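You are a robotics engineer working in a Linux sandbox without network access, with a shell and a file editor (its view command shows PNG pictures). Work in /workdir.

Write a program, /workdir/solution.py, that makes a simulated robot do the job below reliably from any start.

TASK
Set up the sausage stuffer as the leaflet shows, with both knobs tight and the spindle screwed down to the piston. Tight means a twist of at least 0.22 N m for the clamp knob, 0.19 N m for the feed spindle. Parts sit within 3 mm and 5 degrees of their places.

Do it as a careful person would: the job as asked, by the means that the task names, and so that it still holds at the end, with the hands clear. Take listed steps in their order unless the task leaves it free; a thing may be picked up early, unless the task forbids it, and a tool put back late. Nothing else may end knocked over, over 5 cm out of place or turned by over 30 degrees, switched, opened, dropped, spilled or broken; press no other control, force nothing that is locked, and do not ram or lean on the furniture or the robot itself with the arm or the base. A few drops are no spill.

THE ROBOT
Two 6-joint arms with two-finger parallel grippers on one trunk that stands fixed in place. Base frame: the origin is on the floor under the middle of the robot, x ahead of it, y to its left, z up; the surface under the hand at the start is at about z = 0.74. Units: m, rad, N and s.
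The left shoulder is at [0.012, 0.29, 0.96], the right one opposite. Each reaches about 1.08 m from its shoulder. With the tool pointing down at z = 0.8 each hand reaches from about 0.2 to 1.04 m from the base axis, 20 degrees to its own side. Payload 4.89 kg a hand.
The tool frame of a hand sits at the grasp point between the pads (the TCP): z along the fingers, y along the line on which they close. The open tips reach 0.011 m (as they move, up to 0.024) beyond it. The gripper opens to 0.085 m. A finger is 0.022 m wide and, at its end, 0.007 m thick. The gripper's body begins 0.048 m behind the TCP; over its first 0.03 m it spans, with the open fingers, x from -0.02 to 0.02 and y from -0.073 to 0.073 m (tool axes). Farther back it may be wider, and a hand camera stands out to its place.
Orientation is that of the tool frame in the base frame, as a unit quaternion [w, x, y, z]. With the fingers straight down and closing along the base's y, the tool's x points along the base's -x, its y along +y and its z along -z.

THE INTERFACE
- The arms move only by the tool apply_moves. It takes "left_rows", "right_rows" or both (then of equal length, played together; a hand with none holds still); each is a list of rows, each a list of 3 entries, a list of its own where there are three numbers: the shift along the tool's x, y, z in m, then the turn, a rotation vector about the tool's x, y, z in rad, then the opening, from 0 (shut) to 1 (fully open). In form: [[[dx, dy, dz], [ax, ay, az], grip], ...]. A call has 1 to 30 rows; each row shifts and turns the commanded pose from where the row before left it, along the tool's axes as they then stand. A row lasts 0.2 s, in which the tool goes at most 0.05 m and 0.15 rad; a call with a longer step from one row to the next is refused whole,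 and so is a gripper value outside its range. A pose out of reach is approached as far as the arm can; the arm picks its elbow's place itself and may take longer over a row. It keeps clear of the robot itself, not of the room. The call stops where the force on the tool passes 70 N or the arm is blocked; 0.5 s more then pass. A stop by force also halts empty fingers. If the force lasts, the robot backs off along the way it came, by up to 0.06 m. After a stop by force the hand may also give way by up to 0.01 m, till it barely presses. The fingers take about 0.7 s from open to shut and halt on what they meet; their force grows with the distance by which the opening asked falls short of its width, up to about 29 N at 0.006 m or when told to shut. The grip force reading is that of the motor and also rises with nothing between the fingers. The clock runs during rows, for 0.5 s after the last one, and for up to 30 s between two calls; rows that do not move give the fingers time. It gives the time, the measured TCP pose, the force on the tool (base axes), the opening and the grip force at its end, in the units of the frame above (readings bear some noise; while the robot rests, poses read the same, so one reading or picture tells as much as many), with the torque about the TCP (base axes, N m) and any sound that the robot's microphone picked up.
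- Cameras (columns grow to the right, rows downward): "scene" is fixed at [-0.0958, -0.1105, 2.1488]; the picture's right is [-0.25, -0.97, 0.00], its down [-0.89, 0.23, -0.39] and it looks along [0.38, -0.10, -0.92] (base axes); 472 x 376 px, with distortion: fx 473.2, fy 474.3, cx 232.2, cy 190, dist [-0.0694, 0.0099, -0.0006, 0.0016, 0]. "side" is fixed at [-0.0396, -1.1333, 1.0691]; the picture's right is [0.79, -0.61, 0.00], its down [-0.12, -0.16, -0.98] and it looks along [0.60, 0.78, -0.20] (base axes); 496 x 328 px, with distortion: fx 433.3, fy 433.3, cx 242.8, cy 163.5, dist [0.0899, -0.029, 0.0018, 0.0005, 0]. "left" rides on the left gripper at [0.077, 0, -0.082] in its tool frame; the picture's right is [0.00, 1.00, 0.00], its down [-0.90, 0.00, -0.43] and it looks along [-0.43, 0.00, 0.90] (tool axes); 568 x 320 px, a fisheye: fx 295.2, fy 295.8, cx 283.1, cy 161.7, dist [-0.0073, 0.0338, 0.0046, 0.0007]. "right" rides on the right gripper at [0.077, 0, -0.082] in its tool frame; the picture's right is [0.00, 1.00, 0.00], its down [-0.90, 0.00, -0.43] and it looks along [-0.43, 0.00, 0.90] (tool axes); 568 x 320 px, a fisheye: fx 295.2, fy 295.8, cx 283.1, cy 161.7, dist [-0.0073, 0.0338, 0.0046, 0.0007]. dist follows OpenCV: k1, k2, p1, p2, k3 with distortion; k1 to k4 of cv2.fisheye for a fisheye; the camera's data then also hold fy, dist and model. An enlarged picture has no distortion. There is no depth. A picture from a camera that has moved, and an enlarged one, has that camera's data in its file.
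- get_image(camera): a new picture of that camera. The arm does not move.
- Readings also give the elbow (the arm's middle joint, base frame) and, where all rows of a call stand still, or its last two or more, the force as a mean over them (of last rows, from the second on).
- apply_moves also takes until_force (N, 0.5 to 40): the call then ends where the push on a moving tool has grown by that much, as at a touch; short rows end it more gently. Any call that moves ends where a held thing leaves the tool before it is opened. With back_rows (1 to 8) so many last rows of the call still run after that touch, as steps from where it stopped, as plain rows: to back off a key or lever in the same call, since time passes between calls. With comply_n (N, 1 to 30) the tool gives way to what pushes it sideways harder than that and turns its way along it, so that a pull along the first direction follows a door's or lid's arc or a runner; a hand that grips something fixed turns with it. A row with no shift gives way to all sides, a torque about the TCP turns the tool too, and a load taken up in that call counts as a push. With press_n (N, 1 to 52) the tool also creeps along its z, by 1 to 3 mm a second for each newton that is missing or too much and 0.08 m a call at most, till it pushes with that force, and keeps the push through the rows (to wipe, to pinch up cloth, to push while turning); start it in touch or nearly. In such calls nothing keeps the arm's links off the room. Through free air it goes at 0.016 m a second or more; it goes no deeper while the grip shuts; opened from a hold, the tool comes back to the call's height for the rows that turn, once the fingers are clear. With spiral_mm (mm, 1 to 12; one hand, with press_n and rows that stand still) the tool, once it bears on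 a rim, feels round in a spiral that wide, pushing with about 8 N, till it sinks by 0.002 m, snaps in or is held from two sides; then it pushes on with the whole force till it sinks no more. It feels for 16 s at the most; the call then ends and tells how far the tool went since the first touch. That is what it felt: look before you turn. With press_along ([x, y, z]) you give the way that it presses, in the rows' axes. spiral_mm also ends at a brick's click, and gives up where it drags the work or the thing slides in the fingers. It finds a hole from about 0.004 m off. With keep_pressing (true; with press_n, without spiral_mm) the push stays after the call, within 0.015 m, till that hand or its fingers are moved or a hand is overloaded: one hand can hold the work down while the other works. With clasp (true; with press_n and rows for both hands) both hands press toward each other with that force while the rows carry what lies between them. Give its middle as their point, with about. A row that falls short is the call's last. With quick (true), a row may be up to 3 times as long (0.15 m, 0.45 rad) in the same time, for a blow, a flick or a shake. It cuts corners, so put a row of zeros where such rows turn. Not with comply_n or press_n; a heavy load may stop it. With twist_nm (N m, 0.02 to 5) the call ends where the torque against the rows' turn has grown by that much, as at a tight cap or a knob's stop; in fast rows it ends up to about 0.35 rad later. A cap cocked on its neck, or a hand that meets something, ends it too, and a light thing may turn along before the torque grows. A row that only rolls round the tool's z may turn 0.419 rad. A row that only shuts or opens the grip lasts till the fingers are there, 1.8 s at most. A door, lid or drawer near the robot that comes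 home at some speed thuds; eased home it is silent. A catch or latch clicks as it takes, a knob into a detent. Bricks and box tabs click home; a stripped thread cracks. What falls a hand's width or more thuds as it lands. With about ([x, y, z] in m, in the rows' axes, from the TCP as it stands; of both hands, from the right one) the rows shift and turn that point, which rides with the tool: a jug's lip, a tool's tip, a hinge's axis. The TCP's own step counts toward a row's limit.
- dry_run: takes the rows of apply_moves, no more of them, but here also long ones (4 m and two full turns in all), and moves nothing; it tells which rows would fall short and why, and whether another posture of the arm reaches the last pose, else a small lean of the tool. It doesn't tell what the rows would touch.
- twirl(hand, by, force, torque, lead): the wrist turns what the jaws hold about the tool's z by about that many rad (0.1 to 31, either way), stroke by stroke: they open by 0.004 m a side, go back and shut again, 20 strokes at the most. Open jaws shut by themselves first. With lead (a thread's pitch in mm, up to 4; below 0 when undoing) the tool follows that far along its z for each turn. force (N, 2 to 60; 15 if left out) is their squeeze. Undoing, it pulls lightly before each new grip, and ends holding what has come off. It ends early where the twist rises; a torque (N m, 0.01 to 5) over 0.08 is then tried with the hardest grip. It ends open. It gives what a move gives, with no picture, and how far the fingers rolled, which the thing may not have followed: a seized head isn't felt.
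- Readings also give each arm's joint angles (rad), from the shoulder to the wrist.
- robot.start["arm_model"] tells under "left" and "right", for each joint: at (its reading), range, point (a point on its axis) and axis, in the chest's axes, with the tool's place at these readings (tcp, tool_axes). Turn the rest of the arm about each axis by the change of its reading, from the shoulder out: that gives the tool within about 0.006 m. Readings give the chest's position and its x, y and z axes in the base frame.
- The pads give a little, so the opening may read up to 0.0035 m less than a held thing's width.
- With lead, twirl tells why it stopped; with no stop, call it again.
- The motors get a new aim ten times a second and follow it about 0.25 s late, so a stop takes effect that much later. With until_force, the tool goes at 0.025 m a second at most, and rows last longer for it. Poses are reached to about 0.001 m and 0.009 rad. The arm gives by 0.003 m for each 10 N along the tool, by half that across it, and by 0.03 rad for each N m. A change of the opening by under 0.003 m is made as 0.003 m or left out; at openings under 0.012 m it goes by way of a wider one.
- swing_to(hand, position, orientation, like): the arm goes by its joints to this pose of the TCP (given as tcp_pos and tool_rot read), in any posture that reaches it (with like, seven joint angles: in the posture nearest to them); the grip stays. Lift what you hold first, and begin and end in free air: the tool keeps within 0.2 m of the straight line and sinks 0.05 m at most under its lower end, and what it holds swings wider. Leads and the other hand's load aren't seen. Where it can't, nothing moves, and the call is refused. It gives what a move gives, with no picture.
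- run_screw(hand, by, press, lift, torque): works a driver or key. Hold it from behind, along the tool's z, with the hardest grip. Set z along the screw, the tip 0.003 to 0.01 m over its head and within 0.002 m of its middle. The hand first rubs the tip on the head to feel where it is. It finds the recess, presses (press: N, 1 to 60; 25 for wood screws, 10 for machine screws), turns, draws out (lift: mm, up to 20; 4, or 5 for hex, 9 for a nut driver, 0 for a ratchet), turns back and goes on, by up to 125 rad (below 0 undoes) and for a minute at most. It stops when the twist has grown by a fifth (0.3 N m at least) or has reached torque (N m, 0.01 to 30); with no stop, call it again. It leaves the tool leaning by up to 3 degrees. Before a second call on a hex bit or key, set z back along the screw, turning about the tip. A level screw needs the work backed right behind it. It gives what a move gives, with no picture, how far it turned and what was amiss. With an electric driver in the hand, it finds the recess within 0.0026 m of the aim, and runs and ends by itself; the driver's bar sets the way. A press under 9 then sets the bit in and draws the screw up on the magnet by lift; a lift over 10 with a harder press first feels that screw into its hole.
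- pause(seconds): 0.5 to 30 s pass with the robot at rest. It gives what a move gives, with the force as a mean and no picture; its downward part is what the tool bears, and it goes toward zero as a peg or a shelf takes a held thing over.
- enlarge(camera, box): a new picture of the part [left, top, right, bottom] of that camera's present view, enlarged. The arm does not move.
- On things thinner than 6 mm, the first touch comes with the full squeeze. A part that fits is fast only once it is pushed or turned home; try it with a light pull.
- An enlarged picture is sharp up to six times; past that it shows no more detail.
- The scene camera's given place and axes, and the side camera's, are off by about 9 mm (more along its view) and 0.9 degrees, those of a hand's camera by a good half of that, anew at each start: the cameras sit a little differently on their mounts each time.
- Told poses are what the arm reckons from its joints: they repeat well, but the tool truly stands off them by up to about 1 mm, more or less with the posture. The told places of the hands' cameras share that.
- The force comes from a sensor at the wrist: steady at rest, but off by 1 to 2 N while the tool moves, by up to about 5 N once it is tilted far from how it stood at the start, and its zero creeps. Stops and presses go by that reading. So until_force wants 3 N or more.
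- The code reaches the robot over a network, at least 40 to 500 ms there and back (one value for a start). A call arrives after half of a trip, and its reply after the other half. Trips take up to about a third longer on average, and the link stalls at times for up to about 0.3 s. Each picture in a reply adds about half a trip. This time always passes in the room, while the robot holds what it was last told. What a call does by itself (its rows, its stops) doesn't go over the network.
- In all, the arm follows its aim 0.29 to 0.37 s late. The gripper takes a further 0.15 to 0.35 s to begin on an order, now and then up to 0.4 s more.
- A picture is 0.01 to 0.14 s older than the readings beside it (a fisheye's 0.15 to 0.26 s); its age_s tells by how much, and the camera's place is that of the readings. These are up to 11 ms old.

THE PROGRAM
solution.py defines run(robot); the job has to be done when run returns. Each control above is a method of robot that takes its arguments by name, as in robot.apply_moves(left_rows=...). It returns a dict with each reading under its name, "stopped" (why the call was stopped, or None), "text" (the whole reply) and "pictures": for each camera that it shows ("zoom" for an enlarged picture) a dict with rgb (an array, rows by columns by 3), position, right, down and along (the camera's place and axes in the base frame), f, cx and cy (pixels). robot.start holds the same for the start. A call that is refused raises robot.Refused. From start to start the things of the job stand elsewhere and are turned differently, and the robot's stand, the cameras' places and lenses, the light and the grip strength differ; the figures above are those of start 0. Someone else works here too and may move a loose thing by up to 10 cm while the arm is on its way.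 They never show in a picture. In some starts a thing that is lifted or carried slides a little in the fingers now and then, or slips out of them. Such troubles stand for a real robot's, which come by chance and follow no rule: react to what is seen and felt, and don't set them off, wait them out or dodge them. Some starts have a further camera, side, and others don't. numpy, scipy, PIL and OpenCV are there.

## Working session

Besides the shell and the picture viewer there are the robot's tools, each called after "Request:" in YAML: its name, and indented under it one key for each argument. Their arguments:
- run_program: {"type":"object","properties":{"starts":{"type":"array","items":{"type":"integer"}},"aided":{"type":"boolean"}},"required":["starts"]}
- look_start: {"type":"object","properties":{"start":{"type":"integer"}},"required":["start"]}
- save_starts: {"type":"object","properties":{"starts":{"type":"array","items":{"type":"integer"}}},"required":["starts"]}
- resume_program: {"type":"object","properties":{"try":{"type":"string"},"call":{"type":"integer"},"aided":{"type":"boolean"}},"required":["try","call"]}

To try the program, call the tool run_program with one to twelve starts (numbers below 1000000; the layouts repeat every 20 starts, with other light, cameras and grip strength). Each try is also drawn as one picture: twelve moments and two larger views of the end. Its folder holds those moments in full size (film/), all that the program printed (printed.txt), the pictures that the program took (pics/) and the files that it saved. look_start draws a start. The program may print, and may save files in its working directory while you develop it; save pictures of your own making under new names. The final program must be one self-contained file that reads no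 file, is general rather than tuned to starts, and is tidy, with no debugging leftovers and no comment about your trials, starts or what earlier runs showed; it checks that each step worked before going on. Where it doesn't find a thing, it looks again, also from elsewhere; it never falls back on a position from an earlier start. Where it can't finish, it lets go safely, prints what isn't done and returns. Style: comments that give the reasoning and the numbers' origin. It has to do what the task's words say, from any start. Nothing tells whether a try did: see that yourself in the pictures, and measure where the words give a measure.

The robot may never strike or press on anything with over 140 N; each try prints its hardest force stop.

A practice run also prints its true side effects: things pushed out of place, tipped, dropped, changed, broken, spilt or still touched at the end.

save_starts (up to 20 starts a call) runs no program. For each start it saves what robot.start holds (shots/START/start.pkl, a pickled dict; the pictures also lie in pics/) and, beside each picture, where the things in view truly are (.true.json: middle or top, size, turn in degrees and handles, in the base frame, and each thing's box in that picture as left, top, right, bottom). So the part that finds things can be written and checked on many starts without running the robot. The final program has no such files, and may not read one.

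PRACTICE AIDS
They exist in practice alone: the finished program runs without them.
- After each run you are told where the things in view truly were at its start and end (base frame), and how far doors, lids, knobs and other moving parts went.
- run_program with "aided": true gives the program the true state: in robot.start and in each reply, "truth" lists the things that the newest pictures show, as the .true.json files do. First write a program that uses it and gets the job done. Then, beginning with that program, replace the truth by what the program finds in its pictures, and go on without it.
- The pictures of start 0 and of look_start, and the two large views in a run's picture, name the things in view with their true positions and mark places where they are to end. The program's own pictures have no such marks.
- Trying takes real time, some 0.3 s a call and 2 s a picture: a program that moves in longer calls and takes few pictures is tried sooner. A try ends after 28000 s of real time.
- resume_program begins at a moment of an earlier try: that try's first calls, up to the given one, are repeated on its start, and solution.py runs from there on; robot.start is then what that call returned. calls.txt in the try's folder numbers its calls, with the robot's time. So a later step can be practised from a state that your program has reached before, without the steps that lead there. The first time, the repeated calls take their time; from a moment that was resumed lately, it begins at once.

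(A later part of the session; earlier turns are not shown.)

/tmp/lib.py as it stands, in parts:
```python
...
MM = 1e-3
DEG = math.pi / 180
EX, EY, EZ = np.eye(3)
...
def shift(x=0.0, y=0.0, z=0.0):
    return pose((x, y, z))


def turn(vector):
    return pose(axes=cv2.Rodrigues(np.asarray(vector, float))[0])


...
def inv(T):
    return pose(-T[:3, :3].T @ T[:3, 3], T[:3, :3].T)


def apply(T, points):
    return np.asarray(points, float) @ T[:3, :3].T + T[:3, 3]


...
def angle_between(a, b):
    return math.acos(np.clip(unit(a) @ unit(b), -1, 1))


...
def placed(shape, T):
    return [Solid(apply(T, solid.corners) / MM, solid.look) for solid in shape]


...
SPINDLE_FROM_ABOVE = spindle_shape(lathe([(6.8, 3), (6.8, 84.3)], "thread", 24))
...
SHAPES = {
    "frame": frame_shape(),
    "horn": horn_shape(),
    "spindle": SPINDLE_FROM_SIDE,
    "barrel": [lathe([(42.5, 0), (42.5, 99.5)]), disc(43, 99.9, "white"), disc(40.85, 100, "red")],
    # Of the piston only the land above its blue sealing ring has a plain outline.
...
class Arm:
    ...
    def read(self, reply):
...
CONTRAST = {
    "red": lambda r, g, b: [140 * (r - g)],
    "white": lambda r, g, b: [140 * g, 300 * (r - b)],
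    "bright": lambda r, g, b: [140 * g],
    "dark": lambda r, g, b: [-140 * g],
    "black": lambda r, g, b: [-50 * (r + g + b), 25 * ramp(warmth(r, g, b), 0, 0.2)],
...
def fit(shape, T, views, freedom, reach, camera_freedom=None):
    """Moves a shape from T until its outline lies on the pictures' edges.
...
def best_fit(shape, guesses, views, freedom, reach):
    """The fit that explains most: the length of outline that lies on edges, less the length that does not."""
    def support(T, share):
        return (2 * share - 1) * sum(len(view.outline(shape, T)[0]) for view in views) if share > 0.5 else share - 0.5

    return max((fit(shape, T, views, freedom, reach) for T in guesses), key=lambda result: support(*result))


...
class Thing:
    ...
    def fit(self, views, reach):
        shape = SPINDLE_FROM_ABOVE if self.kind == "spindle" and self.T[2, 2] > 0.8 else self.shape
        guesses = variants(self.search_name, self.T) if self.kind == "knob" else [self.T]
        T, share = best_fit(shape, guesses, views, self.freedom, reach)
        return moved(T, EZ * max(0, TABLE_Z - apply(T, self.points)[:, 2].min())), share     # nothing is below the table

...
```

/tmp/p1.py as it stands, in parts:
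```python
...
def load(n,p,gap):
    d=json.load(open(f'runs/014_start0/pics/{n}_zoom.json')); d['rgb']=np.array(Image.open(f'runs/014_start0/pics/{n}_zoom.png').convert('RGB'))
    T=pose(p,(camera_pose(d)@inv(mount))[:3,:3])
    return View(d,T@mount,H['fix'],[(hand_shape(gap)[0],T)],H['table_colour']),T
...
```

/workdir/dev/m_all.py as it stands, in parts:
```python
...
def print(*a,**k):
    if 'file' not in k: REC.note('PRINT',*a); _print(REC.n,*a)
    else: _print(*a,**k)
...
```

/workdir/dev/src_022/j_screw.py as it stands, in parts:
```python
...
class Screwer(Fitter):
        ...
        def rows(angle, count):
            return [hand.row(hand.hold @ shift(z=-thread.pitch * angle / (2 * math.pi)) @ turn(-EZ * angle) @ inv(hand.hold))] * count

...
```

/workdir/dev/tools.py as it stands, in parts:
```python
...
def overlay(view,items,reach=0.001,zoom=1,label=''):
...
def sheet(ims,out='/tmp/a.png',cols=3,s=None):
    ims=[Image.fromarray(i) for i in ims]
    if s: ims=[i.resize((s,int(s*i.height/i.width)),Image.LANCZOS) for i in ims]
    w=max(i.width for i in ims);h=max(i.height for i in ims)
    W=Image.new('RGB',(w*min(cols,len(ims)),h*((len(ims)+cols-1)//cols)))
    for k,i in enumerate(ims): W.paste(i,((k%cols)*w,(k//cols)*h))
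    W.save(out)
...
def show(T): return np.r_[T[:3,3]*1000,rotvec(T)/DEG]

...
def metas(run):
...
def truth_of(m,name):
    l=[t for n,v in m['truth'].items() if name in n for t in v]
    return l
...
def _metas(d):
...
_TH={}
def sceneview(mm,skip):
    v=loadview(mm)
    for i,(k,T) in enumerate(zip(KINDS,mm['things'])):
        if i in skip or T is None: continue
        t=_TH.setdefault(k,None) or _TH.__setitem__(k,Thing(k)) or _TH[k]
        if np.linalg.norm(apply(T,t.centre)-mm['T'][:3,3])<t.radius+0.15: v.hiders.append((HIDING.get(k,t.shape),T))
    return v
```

```bash
cd /workdir && cat > /tmp/v.py <<'E'
exec(open('/workdir/dev/tools.py').read())
ims=[]
m=metas('028_start23')
for n in (183,186):
    ims.append(np.array(Image.open(m[n]['file'][:-4]+'png').convert('RGB')))
ims.append(np.array(Image.open(sorted(glob.glob('runs/028_start31/film/*'))[-1]).convert('RGB')))
sheet(ims,cols=3,s=480)
print(sorted(glob.glob('runs/028_start31/film/*')))
print(truth_of(m[186],'bridge'))
E
python /tmp/v.py
```

```text
['runs/028_start31/film/00_0s.png', 'runs/028_start31/film/01_77s.png', 'runs/028_start31/film/02_118s.png', 'runs/028_start31/film/03_188s.png', 'runs/028_start31/film/04_299s.png', 'runs/028_start31/film/05_416s.png', 'runs/028_start31/film/06_648s.png', 'runs/028_start31/film/07_853s.png', 'runs/028_start31/film/08_1054s.png', 'runs/028_start31/film/09_1307s.png', 'runs/028_start31/film/10_1529s.png', 'runs/028_start31/film/11_1862s.png']
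[{'name': 'bridge', 'centre': [0.748, 0.007, 0.757], 'size': [0.176, 0.034, 0.014], 'yaw': -110.0, 'tilt': 90, 'foot_top_z': [0.74, 0.774]}]
```

View /tmp/a.png

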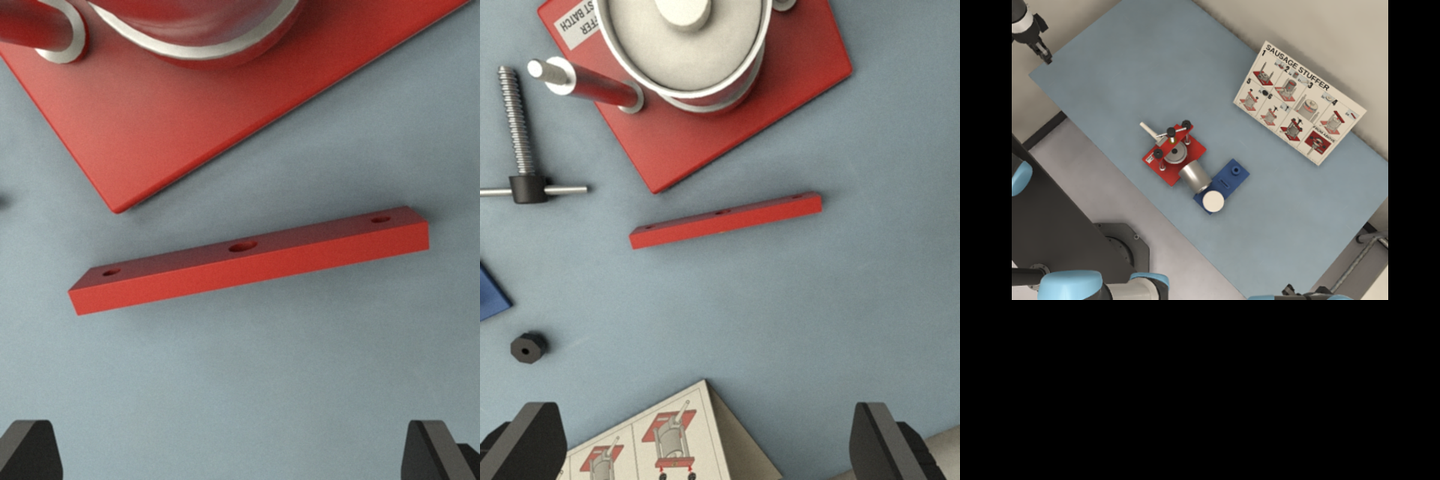

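```bash
cd /workdir && for d in runs/02[0-8]_*; do grep -H "PRINT" $d/log.txt 2>/dev/null | head -4 | sed 's#runs/##; s#/log.txt: *\# PRINT##' | cut -c1-130; done; ls -d runs/02[0-8]_* | wc -l
```

```text
023_start0 UNCONFIRMED piston
023_start0 Try 1: the knob slipped out of the right hand.
023_start0 Try 2: the knob does not go into its place.
023_start0 Try 3: the thread of the knob has not taken.
023_start1 UNCONFIRMED piston
023_start2 UNCONFIRMED piston
023_start2 Try 1: the spindle cannot be brought from one hand to the other.
023_start2 Try 2: the spindle cannot be brought from one hand to the other.
023_start2 Try 3: the spindle cannot be brought from one hand to the other.
023_start3 Try 1: the left hand finds no way to [ 0.72  -0.17   0.807].
023_start3 Try 2: the left hand finds no way to [ 0.72  -0.17   0.807].
023_start3 Try 1: the piston was moved.
023_start3 UNCONFIRMED piston
023_start4 Try 1: the left hand finds no way to [0.845 0.038 0.914].
023_start4 Try 2: the left hand finds no way to [0.845 0.038 0.914].
023_start4 Try 3: the left hand finds no way to [0.845 0.037 0.914].
023_start4 Try 4: the left hand finds no way to [0.845 0.037 0.914].
023_start5 UNCONFIRMED piston
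025_start0 Try 1: not seen: knob, knob.
025_start0 Try 2: not seen: knob, knob.
025_start0 Try 3: not seen: knob, knob.
025_start0 Try 4: not seen: knob, knob.
025_start4 Try 1: not seen: knob, knob.
025_start4 Try 2: not seen: knob, knob.
025_start4 Try 3: not seen: knob, knob.
025_start4 Try 4: not seen: knob, knob.
026_start0 Try 1: the knob slipped out of the right hand.
026_start0 Try 2: no hand finds a hold on the knob.
026_start0 Try 3: no hand finds a hold on the knob.
026_start0 Try 4: no hand finds a hold on the knob.
026_start4 Try 1: the bridge was moved.
026_start4 Try 1: the right hand finds no way to where it has to go.
026_start4 Try 2: the right hand finds no way to where it has to go.
026_start4 Try 3: the right hand finds no way to where it has to go.
027_start0 Try 1: the barrel slipped out of the right hand.
027_start10 Try 1: the bridge slipped out of the left hand.
027_start10 Try 1: the spindle slipped out of the right hand.
027_start13 Try 1: the frame has not come nearer.
027_start13 Try 2: the frame has not come nearer.
027_start17 Try 1: the barrel was moved.
027_start17 Try 2: the barrel slipped out of the left hand.
028_start21 Try 1: the piston was moved.
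028_start21 Try 2: the piston slipped out of the left hand.
028_start22 Try 1: the fingers missed the knob.
028_start23 Try 1: the bridge slipped out of the left hand.
028_start23 Try 2: the bridge is nowhere to be seen.
028_start23 Try 3: the bridge is nowhere to be seen.
028_start23 Try 4: the bridge is nowhere to be seen.
028_start25 Try 1: the piston was moved.
028_start26 Try 1: the piston was moved.
028_start29 Try 1: the spindle slipped out of the right hand.
028_start31 Try 1: the barrel was moved.
028_start31 Try 1: the bridge does not go into its place.
028_start31 Try 2: the bridge does not go into its place.
028_start31 Try 1: the spindle does not go into its place.
028_start35 Try 1: the barrel does not go into its place.
028_start35 Try 2: the barrel does not go into its place.
028_start35 Try 1: the bridge slipped out of the left hand.
028_start35 Try 1: the spindle slipped out of the right hand.
45
```

```bash
cd /workdir && sed -n 120,200p dev/tools.py; cat dev/fake.py; cat dev/ff.sh
```

```text
            l=files.get(m['key'],[]); m['file']=l.pop(0) if l else None; out[m['n']]=m
    return out
_TH={}
def sceneview(mm,skip):
    v=loadview(mm)
    for i,(k,T) in enumerate(zip(KINDS,mm['things'])):
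        if i in skip or T is None: continue
        t=_TH.setdefault(k,None) or _TH.__setitem__(k,Thing(k)) or _TH[k]
        if np.linalg.norm(apply(T,t.centre)-mm['T'][:3,3])<t.radius+0.15: v.hiders.append((HIDING.get(k,t.shape),T))
    return v
"""Kinematic stand-in: tests planning only (no pictures, no contact)."""
exec(open('/workdir/dev/tools.py').read())
import time,traceback
class Fake:
    class Refused(Exception): pass
    def __init__(s,start):
        s.start=start; s.state=dict(start); s.arms={k:Arm(s,k) for k in('left','right')}; s.width={}; s.n=0; s.W=None; s.least=1
    def dry_run(s,**k): return {'text':''}
    def apply_moves(s,left_rows=None,right_rows=None,**o):
        side='left' if left_rows else 'right'; a=s.arms[side]; s.n+=1
        for d,r,g in left_rows or right_rows:
            assert np.linalg.norm(d)<=0.0501 and (np.linalg.norm(r)<=0.1501 or np.linalg.norm(r[:2])<1e-3),(d,r)
            a.T=a.T@pose(d)@turn(r); q=a.joints.solve(a.T,a.q); assert q is not None and (q>a.joints.low-.021).all() and (q<a.joints.high+.021).all(),'unreachable row'; a.q=q
        full=np.zeros(7); full[a.joints.used]=a.q
        s.state.update({f'{side}_tcp_pos':a.T[:3,3].tolist(),f'{side}_tool_rot':np.roll(Rotation.from_matrix(a.T[:3,:3]).as_quat(),1),
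            f'{side}_joint angles':full,f'{side}_finger_gap':g*MAX_GAP if g>0 else s.width[side],'stopped':'touch' if o.get('until_force')==4 else None})
        return s.state
_take=Hand.take
def take(h,thing,g): h.robot.width[h.side]=g.width; h.robot.log.append(f'{h.side[0]}:{thing.kind}'); _take(h,thing,g)
Hand.take=take
Hand.measure_hold=lambda h:None
_lg=Hand.let_go
def let_go(h):
    t=h.held; _lg(h)
    if not any(o.held is t for o in h.robot.W.hands):
        low=apply(t.T,t.points)[:,2].min()
        if low<TABLE_Z: t.T=moved(t.T,EZ*(TABLE_Z-low)); h.robot.log.append('down')
Hand.let_go=let_go
class FJob(Job):
    def check(s,hand,thing,reach,earlier=()): return [1]
    def search(s,*a): pass
    def survey(s): pass
    def sight_frame(s,h): pass
    def place(s,thing,seat):
        targets=[s.frame.T@T for T in seat.poses]; hand=s.bring(thing,targets)
        t=s.seatings(hand,thing,hand.grasp,targets)
        if not t: raise Failed('no seating')
        g=t[0]@inv(hand.hold); hand.travel([moved(g,EZ*(seat.entry+0.012))]); hand.move(g)
        if thing.kind in THREADS:
            hand.play(s.screw_rows(hand,ROLL_LIMIT-hand.roll,ROW_TURN))
            hand.move(moved(hand.T,EZ*(TABLE_Z+THREADS[thing.kind].home-(hand.T@hand.hold)[2,3])))
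        hand.let_go(); s.fitted.append(thing)
def layout(k):
    f=sorted(glob.glob(f'/workdir/runs/*_start{k}/ck_0.pkl'))
    f=[x for x in f if '/024' in x or '/02'>x[13:16] or True][-1]
    st=pickle.load(open(f,'rb')); R=Fake(st['start']); W=FJob(R); R.W=W; R.log=[]
    W.table=Solid(pickle.load(open('/workdir/dev/tables.pkl','rb')).get(k,st['table']))
    for t,T in zip(W.things,st['T']): t.T=T
    for t in W.parts:
        t.T=moved(t.T,EZ*(TABLE_Z-apply(t.T,t.points)[:,2].min()))
        while W.board.clearance(apply(t.T,t.points),0.01)<0: t.T=moved(t.T,EZ*0.0005)
    for h in W.hands: h.move(tool_down((*h.position[:2],SURVEY_HEIGHT),math.pi))
    return W
def shove(W,t,rng,fall):
    for _ in range(300):
        T=upright(np.r_[t.middle[:2]+rng.uniform(-.08,.08,2),TABLE_Z],rng.uniform(-np.pi,np.pi) if fall else 0)
        if t.kind=='knob' and fall: v=variants('fallen knob',T); T=v[rng.choice([1,4+rng.integers(12),16+rng.integers(12),28+rng.integers(3)])]
        else:
            R=pose(axes=t.T[:3,:3]); R=T@R; T=moved(R,np.r_[T[:2,3]-apply(R,t.centre)[:2],TABLE_Z-apply(R,t.points)[:,2].min()])
        p=apply(T,t.points)
        if all(o.clearance(p,0.01)>(0.001 if fall else 0.008) for o in W.things if o is not t) and W.table.distance(p.mean(0)[None])[0]<0.01:
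            t.T=T; t.fallen=fall; return
def job(k,seed=None,fall=False,verbose=False):
    W=layout(k); rng=np.random.default_rng(seed); t0=time.time(); out=[]
    steps=[(W.horn,SEATS['horn']),(W.barrel,SEATS['barrel']),(W.piston,SEATS['piston']),(W.bridge,SEATS['bridge']),*zip(W.knobs,KNOB_SEATS),(W.spindle,SEATS['spindle'])]
    W.set_up_frame(); out+=W.robot.log
    for t,seat in steps:
        if seed is not None: shove(W,t,rng,fall)
        n=len(W.robot.log); T0=t.T; t1=time.time()
        try: W.place(t,seat); ok=True
        except Failed as e:
            ok=False; out.append(f'FAIL[{t.kind} at {np.round(apply(T0,t.centre),3)} tilt {angle_between(T0[:3,2],EZ)/DEG:.0f} fr {np.round(apply(inv(W.frame.T)@T0,t.centre)[:2],3)}: {e}]')
            if verbose: traceback.print_exc(); return W
            for h in W.hands: h.held=None; h.aim_gap(MAX_GAP); h.play([h.row()])
            t.T=W.frame.T@seat.poses[0]; W.fitted.append(t)
        l=W.robot.log[n:]
        if len(l)>(2 if t is W.spindle else 1) or time.time()-t1>15: out.append(','.join(l)+(f'<{angle_between(T0[:3,2],EZ)/DEG:.0f}>' if t.kind=='knob' else '')+f'({time.time()-t1:.0f}s)')
    for h in W.hands: W.park(h)
    print(k,seed,f'{time.time()-t0:.0f}s',' '.join(out),flush=True)
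if __name__=='__main__':
    mode=sys.argv[1]
    for k in map(int,sys.argv[3:]):
        try: job(k,None if mode=='n' else int(sys.argv[2])*100+k,mode=='f')
        except Exception as e: print(k,'CRASH',repr(e),traceback.format_exc().splitlines()[-5:])
#!/bin/bash
# ff.sh mode seed starts... (split over two processes)
export OMP_NUM_THREADS=1 OPENBLAS_NUM_THREADS=1
m=$1; s=$2; shift 2; a=(); b=(); i=0
for k in "$@"; do if (( i++ % 2 )); then a+=($k); else b+=($k); fi; done
python3 /workdir/dev/fake.py $m $s ${a[@]} > /tmp/f1.txt 2>&1 &
python3 /workdir/dev/fake.py $m $s ${b[@]} > /tmp/f2.txt 2>&1; wait
cat /tmp/f1.txt /tmp/f2.txt | sort -n | cut -c1-420
```

```bash
cd /workdir && cat > dev/hold_eval.py <<'E'
exec(open('/workdir/dev/tools.py').read())
import time
IDX={'horn':5,'barrel':2,'piston':4,'bridge':3,'spindle':6}
def cases(kind,runs=('027','028')):
    out=[]
    for d in sorted(sum((glob.glob(f'/workdir/runs/{p}_*') for p in runs),[])):
        m=None; step=''
        for l in open(d+'/log.txt'):
            if 'STEP' in l: step=l
            if 'measure_hold' in l and kind in step:
                n=int(l.split()[2]); m=m or _metas(d); mm=m[n]
                if mm['file'] is None: continue
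                out.append((d.split('/')[-1],n,mm,step,float(l.split()[4])))
    return out
def prep(kind,mm,step):
    i=IDX.get(kind) or (7 if 'first' in step else 8)
    v=sceneview(mm,[i]); return v
def true_c(kind,mm):
    T=mm['T']@mm['hold']; c=apply(T,_TH.setdefault(kind,None).centre if _TH.get(kind) else Thing(kind).centre)
    l=truth_of(mm,kind)
    l=[t for t in l if 'centre' in t]
    if not l: return None,None
    t=min(l,key=lambda t:np.linalg.norm(t['centre']-c)); return np.array(t['centre']),t.get('tilt',0)
def freedom_of(kind,hold,y=0.002):
    f=np.r_[0.004,y,0.004,0.02,0.1,0.02]
    if kind in('horn','spindle'): f[3+np.abs(hold[:3,2]).argmax()]=0.15
    return f
def shape_of(kind,hold): return SPINDLE_FROM_ABOVE if kind=='spindle' and hold[2,2]<-0.8 else SHAPES[kind]
SL=[np.eye(4),shift(z=0.004),shift(x=0.004),shift(x=-0.004),turn(EY*8*DEG),turn(-EY*8*DEG)]
if __name__=='__main__':
    kind=sys.argv[1]; th=Thing(kind); rows=[]
    for run,n,mm,step,sh in cases(kind):
        v=prep(kind,mm,step); hold=mm['hold']; sp=placed(shape_of(kind,hold),hold); tc,tilt=true_c(kind,mm)
        if tc is None: continue
        o=[]
        for y,gs in((0.002,SL[:1]),(0.002,SL),(0.0007,SL)):
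            T,s=best_fit(sp,[mm['T']@g for g in gs],[v],freedom_of(kind,hold,y),0.004)
            P=T@hold if s>0.5 else mm['T']@hold
            e=(apply(P,th.centre)-tc)/MM; o.append((s,*(mm['T'][:3,:3].T@e),angle_between(P[:3,2],EZ)/DEG-tilt))
        rows.append(o); o=np.array(o)
        if np.abs(o[:,1:4]).max()>2.2 or o[:,0].min()<0.5 and kind not in('knob','spindle','piston') or np.ptp(o[:,1:4],axis=0).max()>1: print(run,n,' | '.join(' '.join(f'{x:.2f}' if i==0 else f'{x:.1f}' for i,x in enumerate(r)) for r in o))
    a=np.array(rows); print(kind,len(a)); print('mean',np.median(a,0).round(2).tolist()); print('mad',np.median(np.abs(a-np.median(a,0)),0).round(2).tolist())
E
export OMP_NUM_THREADS=1 OPENBLAS_NUM_THREADS=1; (timeout 550 python dev/hold_eval.py barrel > /tmp/h1.txt 2>&1; ) & (timeout 280 python dev/hold_eval.py bridge; timeout 270 python dev/hold_eval.py horn) > /tmp/h2.txt 2>&1; wait; cat /tmp/h1.txt /tmp/h2.txt | cut -c1-170
```

```text
028_start35 94 0.69 0.9 -2.3 -2.2 1.0 | 0.70 -0.5 -0.0 0.0 0.1 | 0.70 -0.5 0.0 0.1 0.1
028_start35 96 0.68 1.9 -2.6 -1.9 1.3 | 0.70 1.8 -2.5 -1.8 1.2 | 0.70 1.8 -2.5 -1.8 1.2
028_start35 100 0.70 1.3 -2.3 -1.9 1.0 | 0.70 1.4 -2.4 -2.0 1.0 | 0.71 1.4 -2.4 -2.0 1.0
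028_start35 102 0.71 1.1 -3.1 -2.3 -0.7 | 0.71 1.1 -3.1 -2.3 -0.7 | 0.71 1.1 -3.0 -2.2 -0.7
028_start35 109 0.71 1.7 -3.2 -2.3 -0.8 | 0.72 1.7 -3.2 -2.3 -0.7 | 0.72 1.7 -3.2 -2.4 -0.8
028_start35 111 0.70 1.7 -2.1 -2.9 -0.8 | 0.70 1.7 -2.1 -2.9 -0.8 | 0.70 1.8 -2.1 -2.9 -0.8
028_start35 115 0.71 2.0 -2.7 -2.2 -0.8 | 0.71 2.1 -2.7 -2.2 -0.7 | 0.71 2.1 -2.7 -2.2 -0.7
028_start35 117 0.71 1.8 -2.8 -2.8 -0.8 | 0.71 1.8 -2.8 -2.8 -0.8 | 0.71 1.8 -2.8 -2.8 -0.8
028_start35 125 0.71 0.8 -2.8 -2.5 -0.7 | 0.71 0.8 -2.8 -2.5 -0.7 | 0.71 0.7 -2.7 -2.4 -0.7
028_start35 127 0.71 1.9 -2.7 -2.0 -0.8 | 0.71 1.8 -2.8 -2.0 -0.8 | 0.71 1.8 -2.8 -2.0 -0.8
028_start35 135 0.70 1.1 -3.1 -2.2 -0.6 | 0.70 1.1 -3.1 -2.2 -0.6 | 0.70 1.1 -3.0 -2.1 -0.6
028_start35 137 0.71 1.4 -3.0 -2.3 -0.9 | 0.71 1.4 -3.0 -2.3 -0.9 | 0.70 1.3 -2.9 -2.2 -0.9
028_start35 142 0.69 1.1 -2.3 -2.6 -0.9 | 0.70 1.2 -2.3 -2.5 -0.8 | 0.70 1.1 -2.3 -2.6 -0.9
028_start35 144 0.70 1.4 -2.3 -2.1 -1.4 | 0.71 1.4 -2.4 -2.2 -1.5 | 0.71 1.4 -2.4 -2.2 -1.5
028_start35 151 0.70 1.2 -2.6 -2.4 -0.7 | 0.71 1.2 -2.4 -2.3 -0.6 | 0.71 1.2 -2.4 -2.3 -0.6
028_start35 153 0.70 1.7 -2.5 -2.1 -0.7 | 0.71 1.6 -2.5 -2.1 -0.7 | 0.71 1.6 -2.5 -2.1 -0.7
028_start35 161 0.71 1.4 -2.4 -1.9 -0.9 | 0.71 1.3 -2.4 -1.9 -0.9 | 0.71 1.3 -2.4 -1.9 -0.9
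028_start35 165 0.70 1.2 -2.3 -2.4 -0.9 | 0.70 1.2 -2.3 -2.4 -0.9 | 0.70 1.2 -2.3 -2.4 -0.9
028_start35 169 0.69 1.6 -2.6 -2.1 -1.0 | 0.70 1.6 -2.5 -2.0 -0.9 | 0.70 1.6 -2.5 -2.0 -0.9
028_start35 171 0.69 0.9 -2.5 -2.3 -0.9 | 0.69 0.9 -2.6 -2.3 -0.9 | 0.69 0.9 -2.6 -2.3 -0.9
028_start35 178 0.70 1.3 -2.9 -2.4 -0.8 | 0.71 1.3 -2.7 -2.3 -0.8 | 0.71 1.3 -2.7 -2.3 -0.8
028_start35 180 0.70 1.3 -2.9 -2.3 -0.7 | 0.70 1.3 -2.8 -2.3 -0.7 | 0.70 1.3 -2.8 -2.3 -0.7
028_start35 188 0.69 1.7 -2.5 -2.2 -0.8 | 0.70 1.7 -2.5 -2.2 -0.8 | 0.70 1.7 -2.5 -2.2 -0.8
028_start35 190 0.69 1.6 -2.5 -1.8 -0.9 | 0.69 1.5 -2.5 -1.8 -0.9 | 0.69 1.6 -2.5 -1.8 -0.9
028_start35 194 0.68 1.6 -3.0 -2.2 -0.8 | 0.68 1.5 -3.0 -2.2 -0.8 | 0.68 1.6 -3.0 -2.2 -0.8
028_start35 196 0.70 1.1 -2.8 -2.6 -0.8 | 0.70 1.1 -2.7 -2.5 -0.8 | 0.70 1.1 -2.7 -2.5 -0.8
028_start35 204 0.69 1.5 -2.8 -2.2 -1.0 | 0.69 1.4 -2.6 -2.0 -0.9 | 0.69 1.4 -2.7 -2.1 -1.0
028_start35 206 0.70 1.1 -3.0 -2.7 -0.9 | 0.70 1.1 -2.9 -2.6 -1.0 | 0.70 1.2 -3.0 -2.6 -0.9
028_start35 215 0.69 1.7 -2.6 -1.6 -0.3 | 0.70 1.8 -2.6 -1.6 -0.3 | 0.70 1.8 -2.6 -1.6 -0.3
028_start35 217 0.71 1.8 -2.4 -2.4 -0.8 | 0.71 1.9 -2.4 -2.4 -0.7 | 0.71 1.8 -2.4 -2.4 -0.7
028_start35 225 0.72 1.4 -2.6 -2.4 -1.7 | 0.72 1.4 -2.6 -2.4 -1.7 | 0.72 1.3 -2.6 -2.5 -1.7
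028_start35 227 0.71 1.1 -2.9 -1.9 -0.7 | 0.72 1.1 -2.9 -1.9 -0.7 | 0.72 1.1 -2.9 -1.9 -0.7
028_start35 235 0.70 1.1 -2.5 -2.1 -0.9 | 0.71 1.0 -2.5 -2.1 -0.9 | 0.71 1.0 -2.5 -2.1 -0.9
028_start35 237 0.71 1.3 -2.7 -2.2 -0.9 | 0.71 1.2 -2.7 -2.2 -0.9 | 0.71 1.3 -2.7 -2.2 -0.9
028_start35 243 0.71 1.4 -2.6 -2.2 -0.8 | 0.72 1.4 -2.6 -2.1 -0.8 | 0.72 1.4 -2.6 -2.1 -0.8
028_start35 245 0.70 1.7 -2.8 -1.8 -0.9 | 0.71 1.7 -2.8 -1.8 -1.0 | 0.71 1.7 -2.8 -1.8 -0.9
barrel 77
mean [[0.71, 0.48, -0.7, -0.17, -0.37], [0.71, 0.45, -0.74, -0.09, -0.41], [0.71, 0.45, -0.75, -0.09, -0.4]]
mad [[0.02, 0.76, 1.36, 0.9, 0.47], [0.02, 0.77, 1.31, 0.79, 0.47], [0.02, 0.77, 1.32, 0.83, 0.46]]
028_start31 161 0.12 -1.9 -0.3 -4.9 -66.1 | 0.12 -1.9 -0.3 -4.9 -66.1 | 0.12 -1.9 -0.3 -4.9 -66.1
028_start31 166 0.12 -1.4 -0.4 -4.5 -67.8 | 0.13 -1.4 -0.4 -4.5 -67.8 | 0.16 -1.4 -0.4 -4.5 -67.8
028_start31 168 0.03 -1.6 -0.6 -4.6 -67.8 | 0.12 -1.6 -0.6 -4.6 -67.8 | 0.12 -1.6 -0.6 -4.6 -67.8
028_start31 174 0.12 -1.6 -1.1 -5.3 -67.7 | 0.14 -1.6 -1.1 -5.3 -67.7 | 0.13 -1.6 -1.1 -5.3 -67.7
028_start31 176 0.04 -1.8 -1.0 -4.8 -67.7 | 0.08 -1.8 -1.0 -4.8 -67.7 | 0.12 -1.8 -1.0 -4.8 -67.7
028_start31 182 0.09 -2.0 -0.1 -4.7 -67.8 | 0.16 -2.0 -0.1 -4.7 -67.8 | 0.17 -2.0 -0.1 -4.7 -67.8
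028_start31 184 0.04 -1.5 -0.1 -5.1 -67.8 | 0.10 -1.5 -0.1 -5.1 -67.8 | 0.07 -1.5 -0.1 -5.1 -67.8
028_start31 193 0.15 -1.4 -0.3 -4.8 -67.8 | 0.15 -1.4 -0.3 -4.8 -67.8 | 0.15 -1.4 -0.3 -4.8 -67.8
028_start31 195 0.05 -1.8 -0.2 -5.0 -67.8 | 0.12 -1.8 -0.2 -5.0 -67.8 | 0.12 -1.8 -0.2 -5.0 -67.8
028_start31 202 0.09 -2.3 -1.2 -5.3 -67.8 | 0.09 -2.3 -1.2 -5.3 -67.8 | 0.08 -2.3 -1.2 -5.3 -67.8
028_start31 204 0.11 -1.3 -0.8 -5.1 -67.8 | 0.12 -1.3 -0.8 -5.1 -67.8 | 0.12 -1.3 -0.8 -5.1 -67.8
028_start31 212 0.16 -1.8 -0.1 -5.1 -67.8 | 0.16 -1.8 -0.1 -5.1 -67.8 | 0.08 -1.8 -0.1 -5.1 -67.8
028_start31 214 0.05 -1.8 -0.5 -5.3 -67.8 | 0.12 -1.8 -0.5 -5.3 -67.8 | 0.12 -1.8 -0.5 -5.3 -67.8
028_start31 220 0.14 -2.1 -0.5 -4.9 -67.7 | 0.15 -2.1 -0.5 -4.9 -67.7 | 0.15 -2.1 -0.5 -4.9 -67.7
028_start31 222 0.11 -2.2 -0.6 -5.1 -67.7 | 0.13 -2.2 -0.6 -5.1 -67.7 | 0.13 -2.2 -0.6 -5.1 -67.7
028_start31 231 0.16 -2.1 -0.4 -4.9 -67.7 | 0.16 -2.1 -0.4 -4.9 -67.7 | 0.13 -2.1 -0.4 -4.9 -67.7
028_start31 233 0.05 -2.0 -0.3 -5.4 -67.7 | 0.14 -2.0 -0.3 -5.4 -67.7 | 0.12 -2.0 -0.3 -5.4 -67.7
028_start31 239 0.15 -1.7 -0.8 -4.9 -67.8 | 0.15 -1.7 -0.8 -4.9 -67.8 | 0.09 -1.7 -0.8 -4.9 -67.8
028_start31 243 0.04 -2.3 -0.6 -4.7 -67.8 | 0.12 -2.3 -0.6 -4.7 -67.8 | 0.12 -2.3 -0.6 -4.7 -67.8
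028_start31 250 0.13 -1.8 -0.2 -5.2 -67.7 | 0.13 -1.8 -0.2 -5.2 -67.7 | 0.16 -1.8 -0.2 -5.2 -67.7
028_start31 252 0.04 -1.8 -0.3 -4.8 -67.8 | 0.14 -1.8 -0.3 -4.8 -67.8 | 0.14 -1.8 -0.3 -4.8 -67.8
028_start31 259 0.00 -2.1 -0.5 -4.6 -67.7 | 0.08 -2.1 -0.5 -4.6 -67.7 | 0.06 -2.1 -0.5 -4.6 -67.7
028_start31 261 0.03 -2.1 -0.3 -4.9 -67.7 | 0.09 -2.1 -0.3 -4.9 -67.7 | 0.12 -2.1 -0.3 -4.9 -67.7
028_start31 266 0.00 -2.1 -0.1 -4.6 -67.5 | 0.12 -2.1 -0.1 -4.6 -67.5 | 0.07 -2.1 -0.1 -4.6 -67.5
028_start31 268 0.05 -1.3 -0.4 -5.0 -67.5 | 0.14 -1.3 -0.4 -5.0 -67.5 | 0.15 -1.3 -0.4 -5.0 -67.5
028_start31 277 0.00 -1.5 -0.7 -5.1 -67.8 | 0.05 -1.5 -0.7 -5.1 -67.8 | 0.08 -1.5 -0.7 -5.1 -67.8
028_start31 279 0.03 -1.6 -0.8 -4.7 -67.8 | 0.13 -1.6 -0.8 -4.7 -67.8 | 0.12 -1.6 -0.8 -4.7 -67.8
028_start31 285 0.14 -2.1 -0.9 -5.3 -67.8 | 0.17 -2.1 -0.9 -5.3 -67.8 | 0.15 -2.1 -0.9 -5.3 -67.8
028_start31 287 0.11 -1.4 0.1 -5.6 -67.8 | 0.13 -1.4 0.1 -5.6 -67.8 | 0.13 -1.4 0.1 -5.6 -67.8
028_start31 295 0.03 -1.7 -0.2 -5.1 -67.8 | 0.08 -1.7 -0.2 -5.1 -67.8 | 0.08 -1.7 -0.2 -5.1 -67.8
028_start31 297 0.05 -1.5 -1.1 -5.3 -67.8 | 0.10 -1.5 -1.1 -5.3 -67.8 | 0.07 -1.5 -1.1 -5.3 -67.8
028_start31 302 0.00 -1.6 -0.4 -5.2 -67.8 | 0.06 -1.6 -0.4 -5.2 -67.8 | 0.04 -1.6 -0.4 -5.2 -67.8
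028_start31 304 0.04 -1.6 -0.1 -5.2 -67.8 | 0.12 -1.6 -0.1 -5.2 -67.8 | 0.12 -1.6 -0.1 -5.2 -67.8
028_start31 311 0.07 -1.9 -0.8 -5.0 -67.8 | 0.07 -1.9 -0.8 -5.0 -67.8 | 0.07 -1.9 -0.8 -5.0 -67.8
028_start31 313 0.04 -1.7 -0.9 -5.3 -67.8 | 0.14 -1.7 -0.9 -5.3 -67.8 | 0.14 -1.7 -0.9 -5.3 -67.8
028_start31 322 0.00 -1.8 -0.4 -4.8 -67.8 | 0.07 -1.8 -0.4 -4.8 -67.8 | 0.08 -1.8 -0.4 -4.8 -67.8
028_start31 324 0.11 -1.5 -0.8 -5.3 -67.8 | 0.11 -1.5 -0.8 -5.3 -67.8 | 0.11 -1.5 -0.8 -5.3 -67.8
bridge 83
mean [[0.93, -0.7, -0.26, -0.37, 0.07], [0.93, -0.69, -0.26, -0.37, 0.07], [0.93, -0.69, -0.26, -0.37, 0.07]]
mad [[0.07, 0.72, 0.25, 0.88, 0.43], [0.07, 0.72, 0.25, 0.88, 0.43], [0.07, 0.72, 0.25, 0.88, 0.43]]
027_start10 69 0.66 -0.7 -0.0 -0.0 89.7 | 0.66 6.7 -0.1 -3.3 88.5 | 0.67 -0.8 -0.0 0.1 89.6
horn 48
mean [[0.88, -0.42, 0.01, 0.63, 89.8], [0.89, -0.41, 0.01, 0.63, 89.79], [0.88, -0.42, 0.01, 0.65, 89.79]]
mad [[0.02, 0.48, 0.2, 0.24, 0.22], [0.02, 0.5, 0.2, 0.21, 0.29], [0.02, 0.47, 0.21, 0.22, 0.25]]
```

```bash
cd /workdir && cat > /tmp/v.py <<'E'
exec(open('/workdir/dev/hold_eval.py').read().split("if __name__")[0])
ims=[]
for run,n,mm,step,sh in cases('barrel',('028',)):
    if run.endswith('35') and n==94:
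        v=prep('barrel',mm,step); hold=mm['hold']; sp=placed(SHAPES['barrel'],hold)
        for g in SL:
            T,s=fit(sp,mm['T']@g,[v],freedom_of('barrel',hold),0.004)
            print(round(s,2),show(inv(mm['T'])@T))
            if len(ims)<2: ims.append(overlay(v,[(sp,T)],zoom=1.2))
        print(show(hold))
sheet(ims,cols=2)
E
python /tmp/v.py
```

```text
0.69 [ 0.605 -1.678  1.906  1.086  0.4   -0.061]
0.7 [-0.336 -0.321  4.753  0.142  0.014 -0.025]
0.68 [ 0.797 -1.725  1.808  1.117  0.41   0.156]
0.69 [-0.483 -0.341  4.639  0.203 -0.012 -0.264]
0.69 [ 0.573 -1.719  1.9    1.061  0.488 -0.139]
0.69 [-0.322 -0.332  4.599  0.238 -0.078 -0.04 ]
[   0.491   39.722  103.395  -16.089 -179.167   -1.074]
```

View /tmp/a.png

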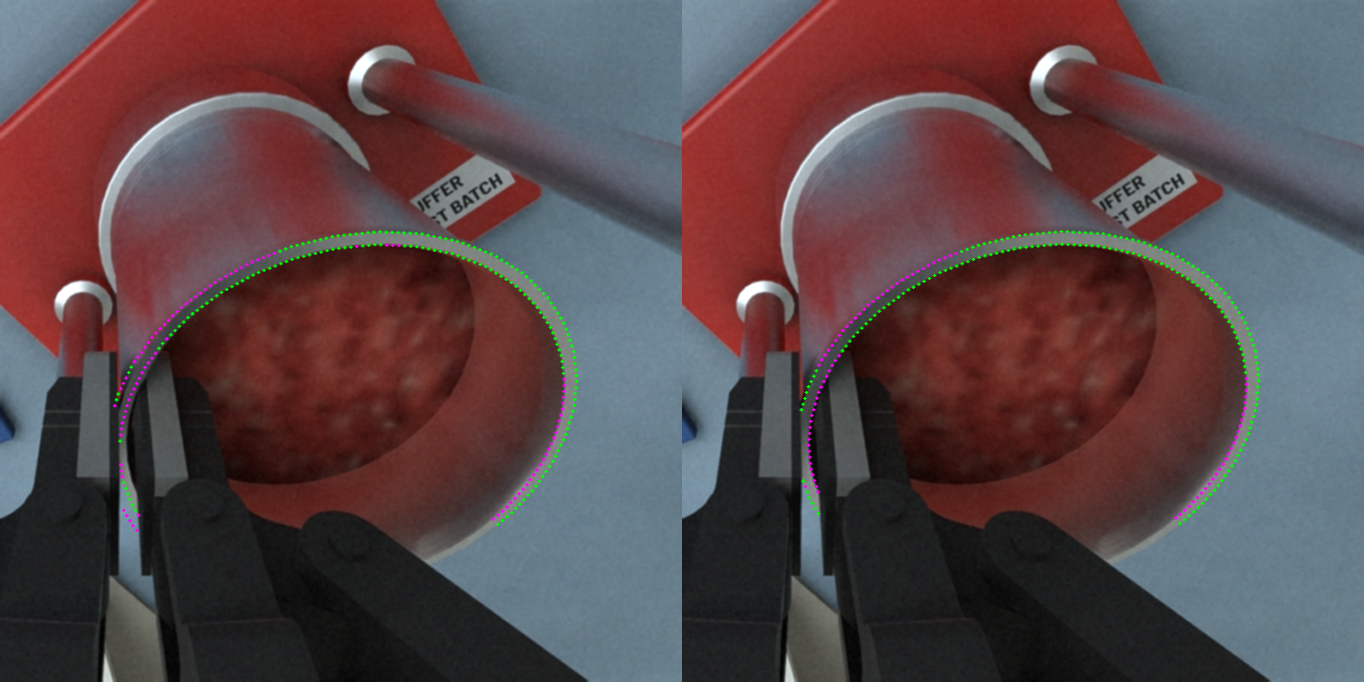

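```bash
cd /workdir && cat > /tmp/v.py <<'E'
exec(open('/workdir/dev/hold_eval.py').read().split("if __name__")[0])
th=Thing('barrel'); seen={}; res={}
cs=[c for c in cases('barrel') if seen.setdefault(c[0],c[1])==c[1]]
W0=CONTRAST['white']
V=[('base',0.002,0.02,False,0),('centred',0.002,0.02,True,0),('tight',0.0002,0.01,True,0),('vtight',0.0001,0.005,True,0),('tight both',0.0002,0.01,True,1)]
for run,n,mm,step,sh in cs[int(sys.argv[1])::2]:
    v=prep('barrel',mm,step); tc,tilt=true_c('barrel',mm)
    for name,y,rx,cen,both in V:
        CONTRAST['white']=(lambda r,g,b:[140*g,300*(r-b),-100*g]) if both else W0
        for dz,dx in((0,0),(-0.005,0),(0.005,0),(0,0.003)):
            hold=shift(x=dx,z=dz)@mm['hold']
            if cen:
                top=apply(hold,0.085*EZ); hold=shift(y=np.sign(top[1])*0.0412-top[1])@hold
            sp=placed(SHAPES['barrel'],hold); f=freedom_of('barrel',hold,y); f[3]=rx
            T,s=fit(sp,mm['T'],[v],f,0.004); P=T@hold
            e=mm['T'][:3,:3].T@(apply(P,th.centre)-tc)/MM
            res.setdefault(name,[]).append((s,*e,angle_between(P[:3,2],EZ)/DEG-tilt))
pickle.dump(res,open(f'/tmp/r{sys.argv[1]}.pkl','wb'))
E
export OMP_NUM_THREADS=1 OPENBLAS_NUM_THREADS=1; python /tmp/v.py 0 & python /tmp/v.py 1; wait; python - <<'E'
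import pickle,numpy as np
np.set_printoptions(precision=2,suppress=True)
a,b=[pickle.load(open(f'/tmp/r{i}.pkl','rb')) for i in(0,1)]
for k in a:
    x=np.array(a[k]+b[k]); print(k,len(x),'med',np.median(x,0),'rms',np.sqrt((x[:,1:]**2).mean(0)),'max',np.abs(x[:,1:]).max(0),'minshare',x[:,0].min().round(2),'bad',(np.abs(x[:,1:4]).max(1)>1.9).sum())
E
```

```text
base 80 med [ 0.74 -0.08 -0.03  0.32 -0.21] rms [1.01 0.51 1.17 0.97] max [5.31 1.77 6.16 5.81] minshare 0.35 bad 5
centred 80 med [ 0.75 -0.06 -0.04  0.31 -0.2 ] rms [1.01 0.56 1.17 0.97] max [5.32 1.91 6.18 5.79] minshare 0.35 bad 6
tight 80 med [ 0.74 -0.25 -0.22  0.81 -0.49] rms [0.91 0.64 1.   0.81] max [6.4  1.16 4.45 5.05] minshare 0.32 bad 1
vtight 80 med [ 0.73 -0.31 -0.41  1.06 -0.62] rms [0.95 0.86 1.17 0.87] max [6.57 1.44 4.31 5.17] minshare 0.32 bad 2
tight both 80 med [ 0.76 -0.18 -0.21  0.86 -0.44] rms [0.82 0.68 1.14 0.79] max [3.4  1.19 3.9  2.26] minshare 0.33 bad 5
```

```bash
cd /workdir && cat > /tmp/v.py <<'E'
exec(open('/workdir/dev/hold_eval.py').read().split("if __name__")[0])
SL=[np.eye(4),shift(z=0.005),shift(x=0.005),shift(x=-0.005),turn(EY*8*DEG),turn(-EY*8*DEG)]
for kind in sys.argv[1:]:
  th=Thing(kind); seen={}; res={}
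  cs=[c for c in cases(kind) if seen.setdefault(c[0]+c[3],c[1])==c[1] and not (c[0].endswith('31') and kind in('bridge','knob','spindle'))]
  t0=time.time()
  for run,n,mm,step,sh in cs[:20]:
    v=prep(kind,mm,step); tc,tilt=true_c(kind,mm)
    if tc is None: continue
    if kind=='horn': tilt=90-tilt
    for P0 in (np.eye(4),shift(z=-0.005),turn(EY*7*DEG)@shift(x=0.003)):
        hold=P0@mm['hold']; sp=placed(shape_of(kind,hold),hold); f=freedom_of(kind,hold)
        for name in('base','two'):
            if name=='base': T,s=fit(sp,mm['T'],[v],f,0.004)
            else:
                T,s=best_fit(sp,[mm['T']@g for g in SL],[v],f*(1,0.1,1,0.5,1,1),0.004)
                T,s=fit(sp,T,[v],f,0.001)
            P=T@hold
            e=mm['T'][:3,:3].T@(apply(P,th.centre)-tc)/MM
            res.setdefault(name,[]).append((s,*e,angle_between(P[:3,2],EZ)/DEG-tilt))
  np.set_printoptions(precision=2)
  for k in res:
    x=np.array(res[k]); print(kind,k,len(x),'med',np.median(x,0),'rms',np.sqrt((x[:,1:]**2).mean(0)),'max',np.abs(x[:,1:]).max(0),'minshare',x[:,0].min().round(2),'bad',(np.abs(x[:,1:4]).max(1)>2.2).sum(),flush=True)
  print(time.time()-t0)
E
export OMP_NUM_THREADS=1 OPENBLAS_NUM_THREADS=1; timeout 570 python /tmp/v.py barrel horn piston > /tmp/h1.txt 2>&1 & timeout 570 python /tmp/v.py bridge knob spindle > /tmp/h2.txt 2>&1; wait; cat /tmp/h1.txt /tmp/h2.txt
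```

```text
barrel base 60 med [ 0.74 -0.08 -0.04  0.26 -0.19] rms [1.39 0.53 1.33 1.19] max [5.31 1.77 6.16 5.81] minshare 0.35 bad 7
barrel two 60 med [ 0.75 -0.09  0.01  0.36 -0.27] rms [0.87 0.42 0.84 0.93] max [5.74 1.04 5.11 6.69] minshare 0.53 bad 1
30.099366664886475
horn base 60 med [ 0.89  0.1  -0.    0.57  0.55] rms [1.61 0.37 0.86 3.75] max [ 4.8   1.35  2.87 11.26] minshare 0.51 bad 8
horn two 60 med [ 0.9  -0.18 -0.    0.65  0.19] rms [0.63 0.35 0.66 3.44] max [ 1.25  0.97  1.06 11.24] minshare 0.73 bad 0
25.504486083984375
piston base 60 med [ 1.   -0.14  0.13  0.18  0.31] rms [0.66 0.45 0.42 0.87] max [2.02 1.06 0.86 3.31] minshare 0.85 bad 0
piston two 60 med [ 1.   -0.18  0.13  0.19  0.29] rms [0.46 0.45 0.41 0.34] max [0.93 1.06 0.87 0.56] minshare 0.93 bad 0
22.30779790878296
bridge base 54 med [ 1.   -0.19 -0.16  0.13  0.17] rms [0.48 0.57 0.38 0.29] max [1.26 1.83 0.56 0.6 ] minshare 0.94 bad 0
bridge two 54 med [ 1.   -0.19 -0.15  0.14  0.29] rms [0.48 0.57 0.38 0.41] max [1.27 1.85 0.56 0.97] minshare 0.94 bad 0
30.016124963760376
knob base 60 med [ 0.93 -0.37 -0.01  0.63  0.6 ] rms [1.62 0.51 2.28 1.39] max [ 9.34  1.27 13.06  8.66] minshare 0.24 bad 3
knob two 60 med [ 0.95 -0.59 -0.02  0.81  0.44] rms [0.68 0.5  0.9  0.51] max [1.48 1.26 1.43 1.19] minshare 0.59 bad 0
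34.60250663757324
spindle base 54 med [ 0.42  0.87  0.4  -1.82  1.34] rms [1.58 1.   3.35 3.67] max [ 6.05  2.9   8.07 12.3 ] minshare 0.2 bad 23
spindle two 54 med [ 0.43  1.08  0.4  -2.01  2.29] rms [2.88 0.87 4.21 6.51] max [ 8.48  2.66 13.11 21.97] minshare 0.22 bad 32
13.652257680892944
```

```bash
cd /workdir && cat > /tmp/v.py <<'E'
exec(open('/workdir/dev/hold_eval.py').read().split("if __name__")[0])
seen={}; kind='spindle'; ims=[]
cs=[c for c in cases(kind) if seen.setdefault(c[0]+c[3],c[1])==c[1]]
for run,n,mm,step,sh in cs[:18:3]:
    v=prep(kind,mm,step); ims.append(overlay(v,[(SPINDLE_FROM_ABOVE,mm['T']@mm['hold'])],label=f'{run} {n} {sh}'))
sheet(ims,cols=3,s=480)
E
python /tmp/v.py
```

```text
(no output)
```

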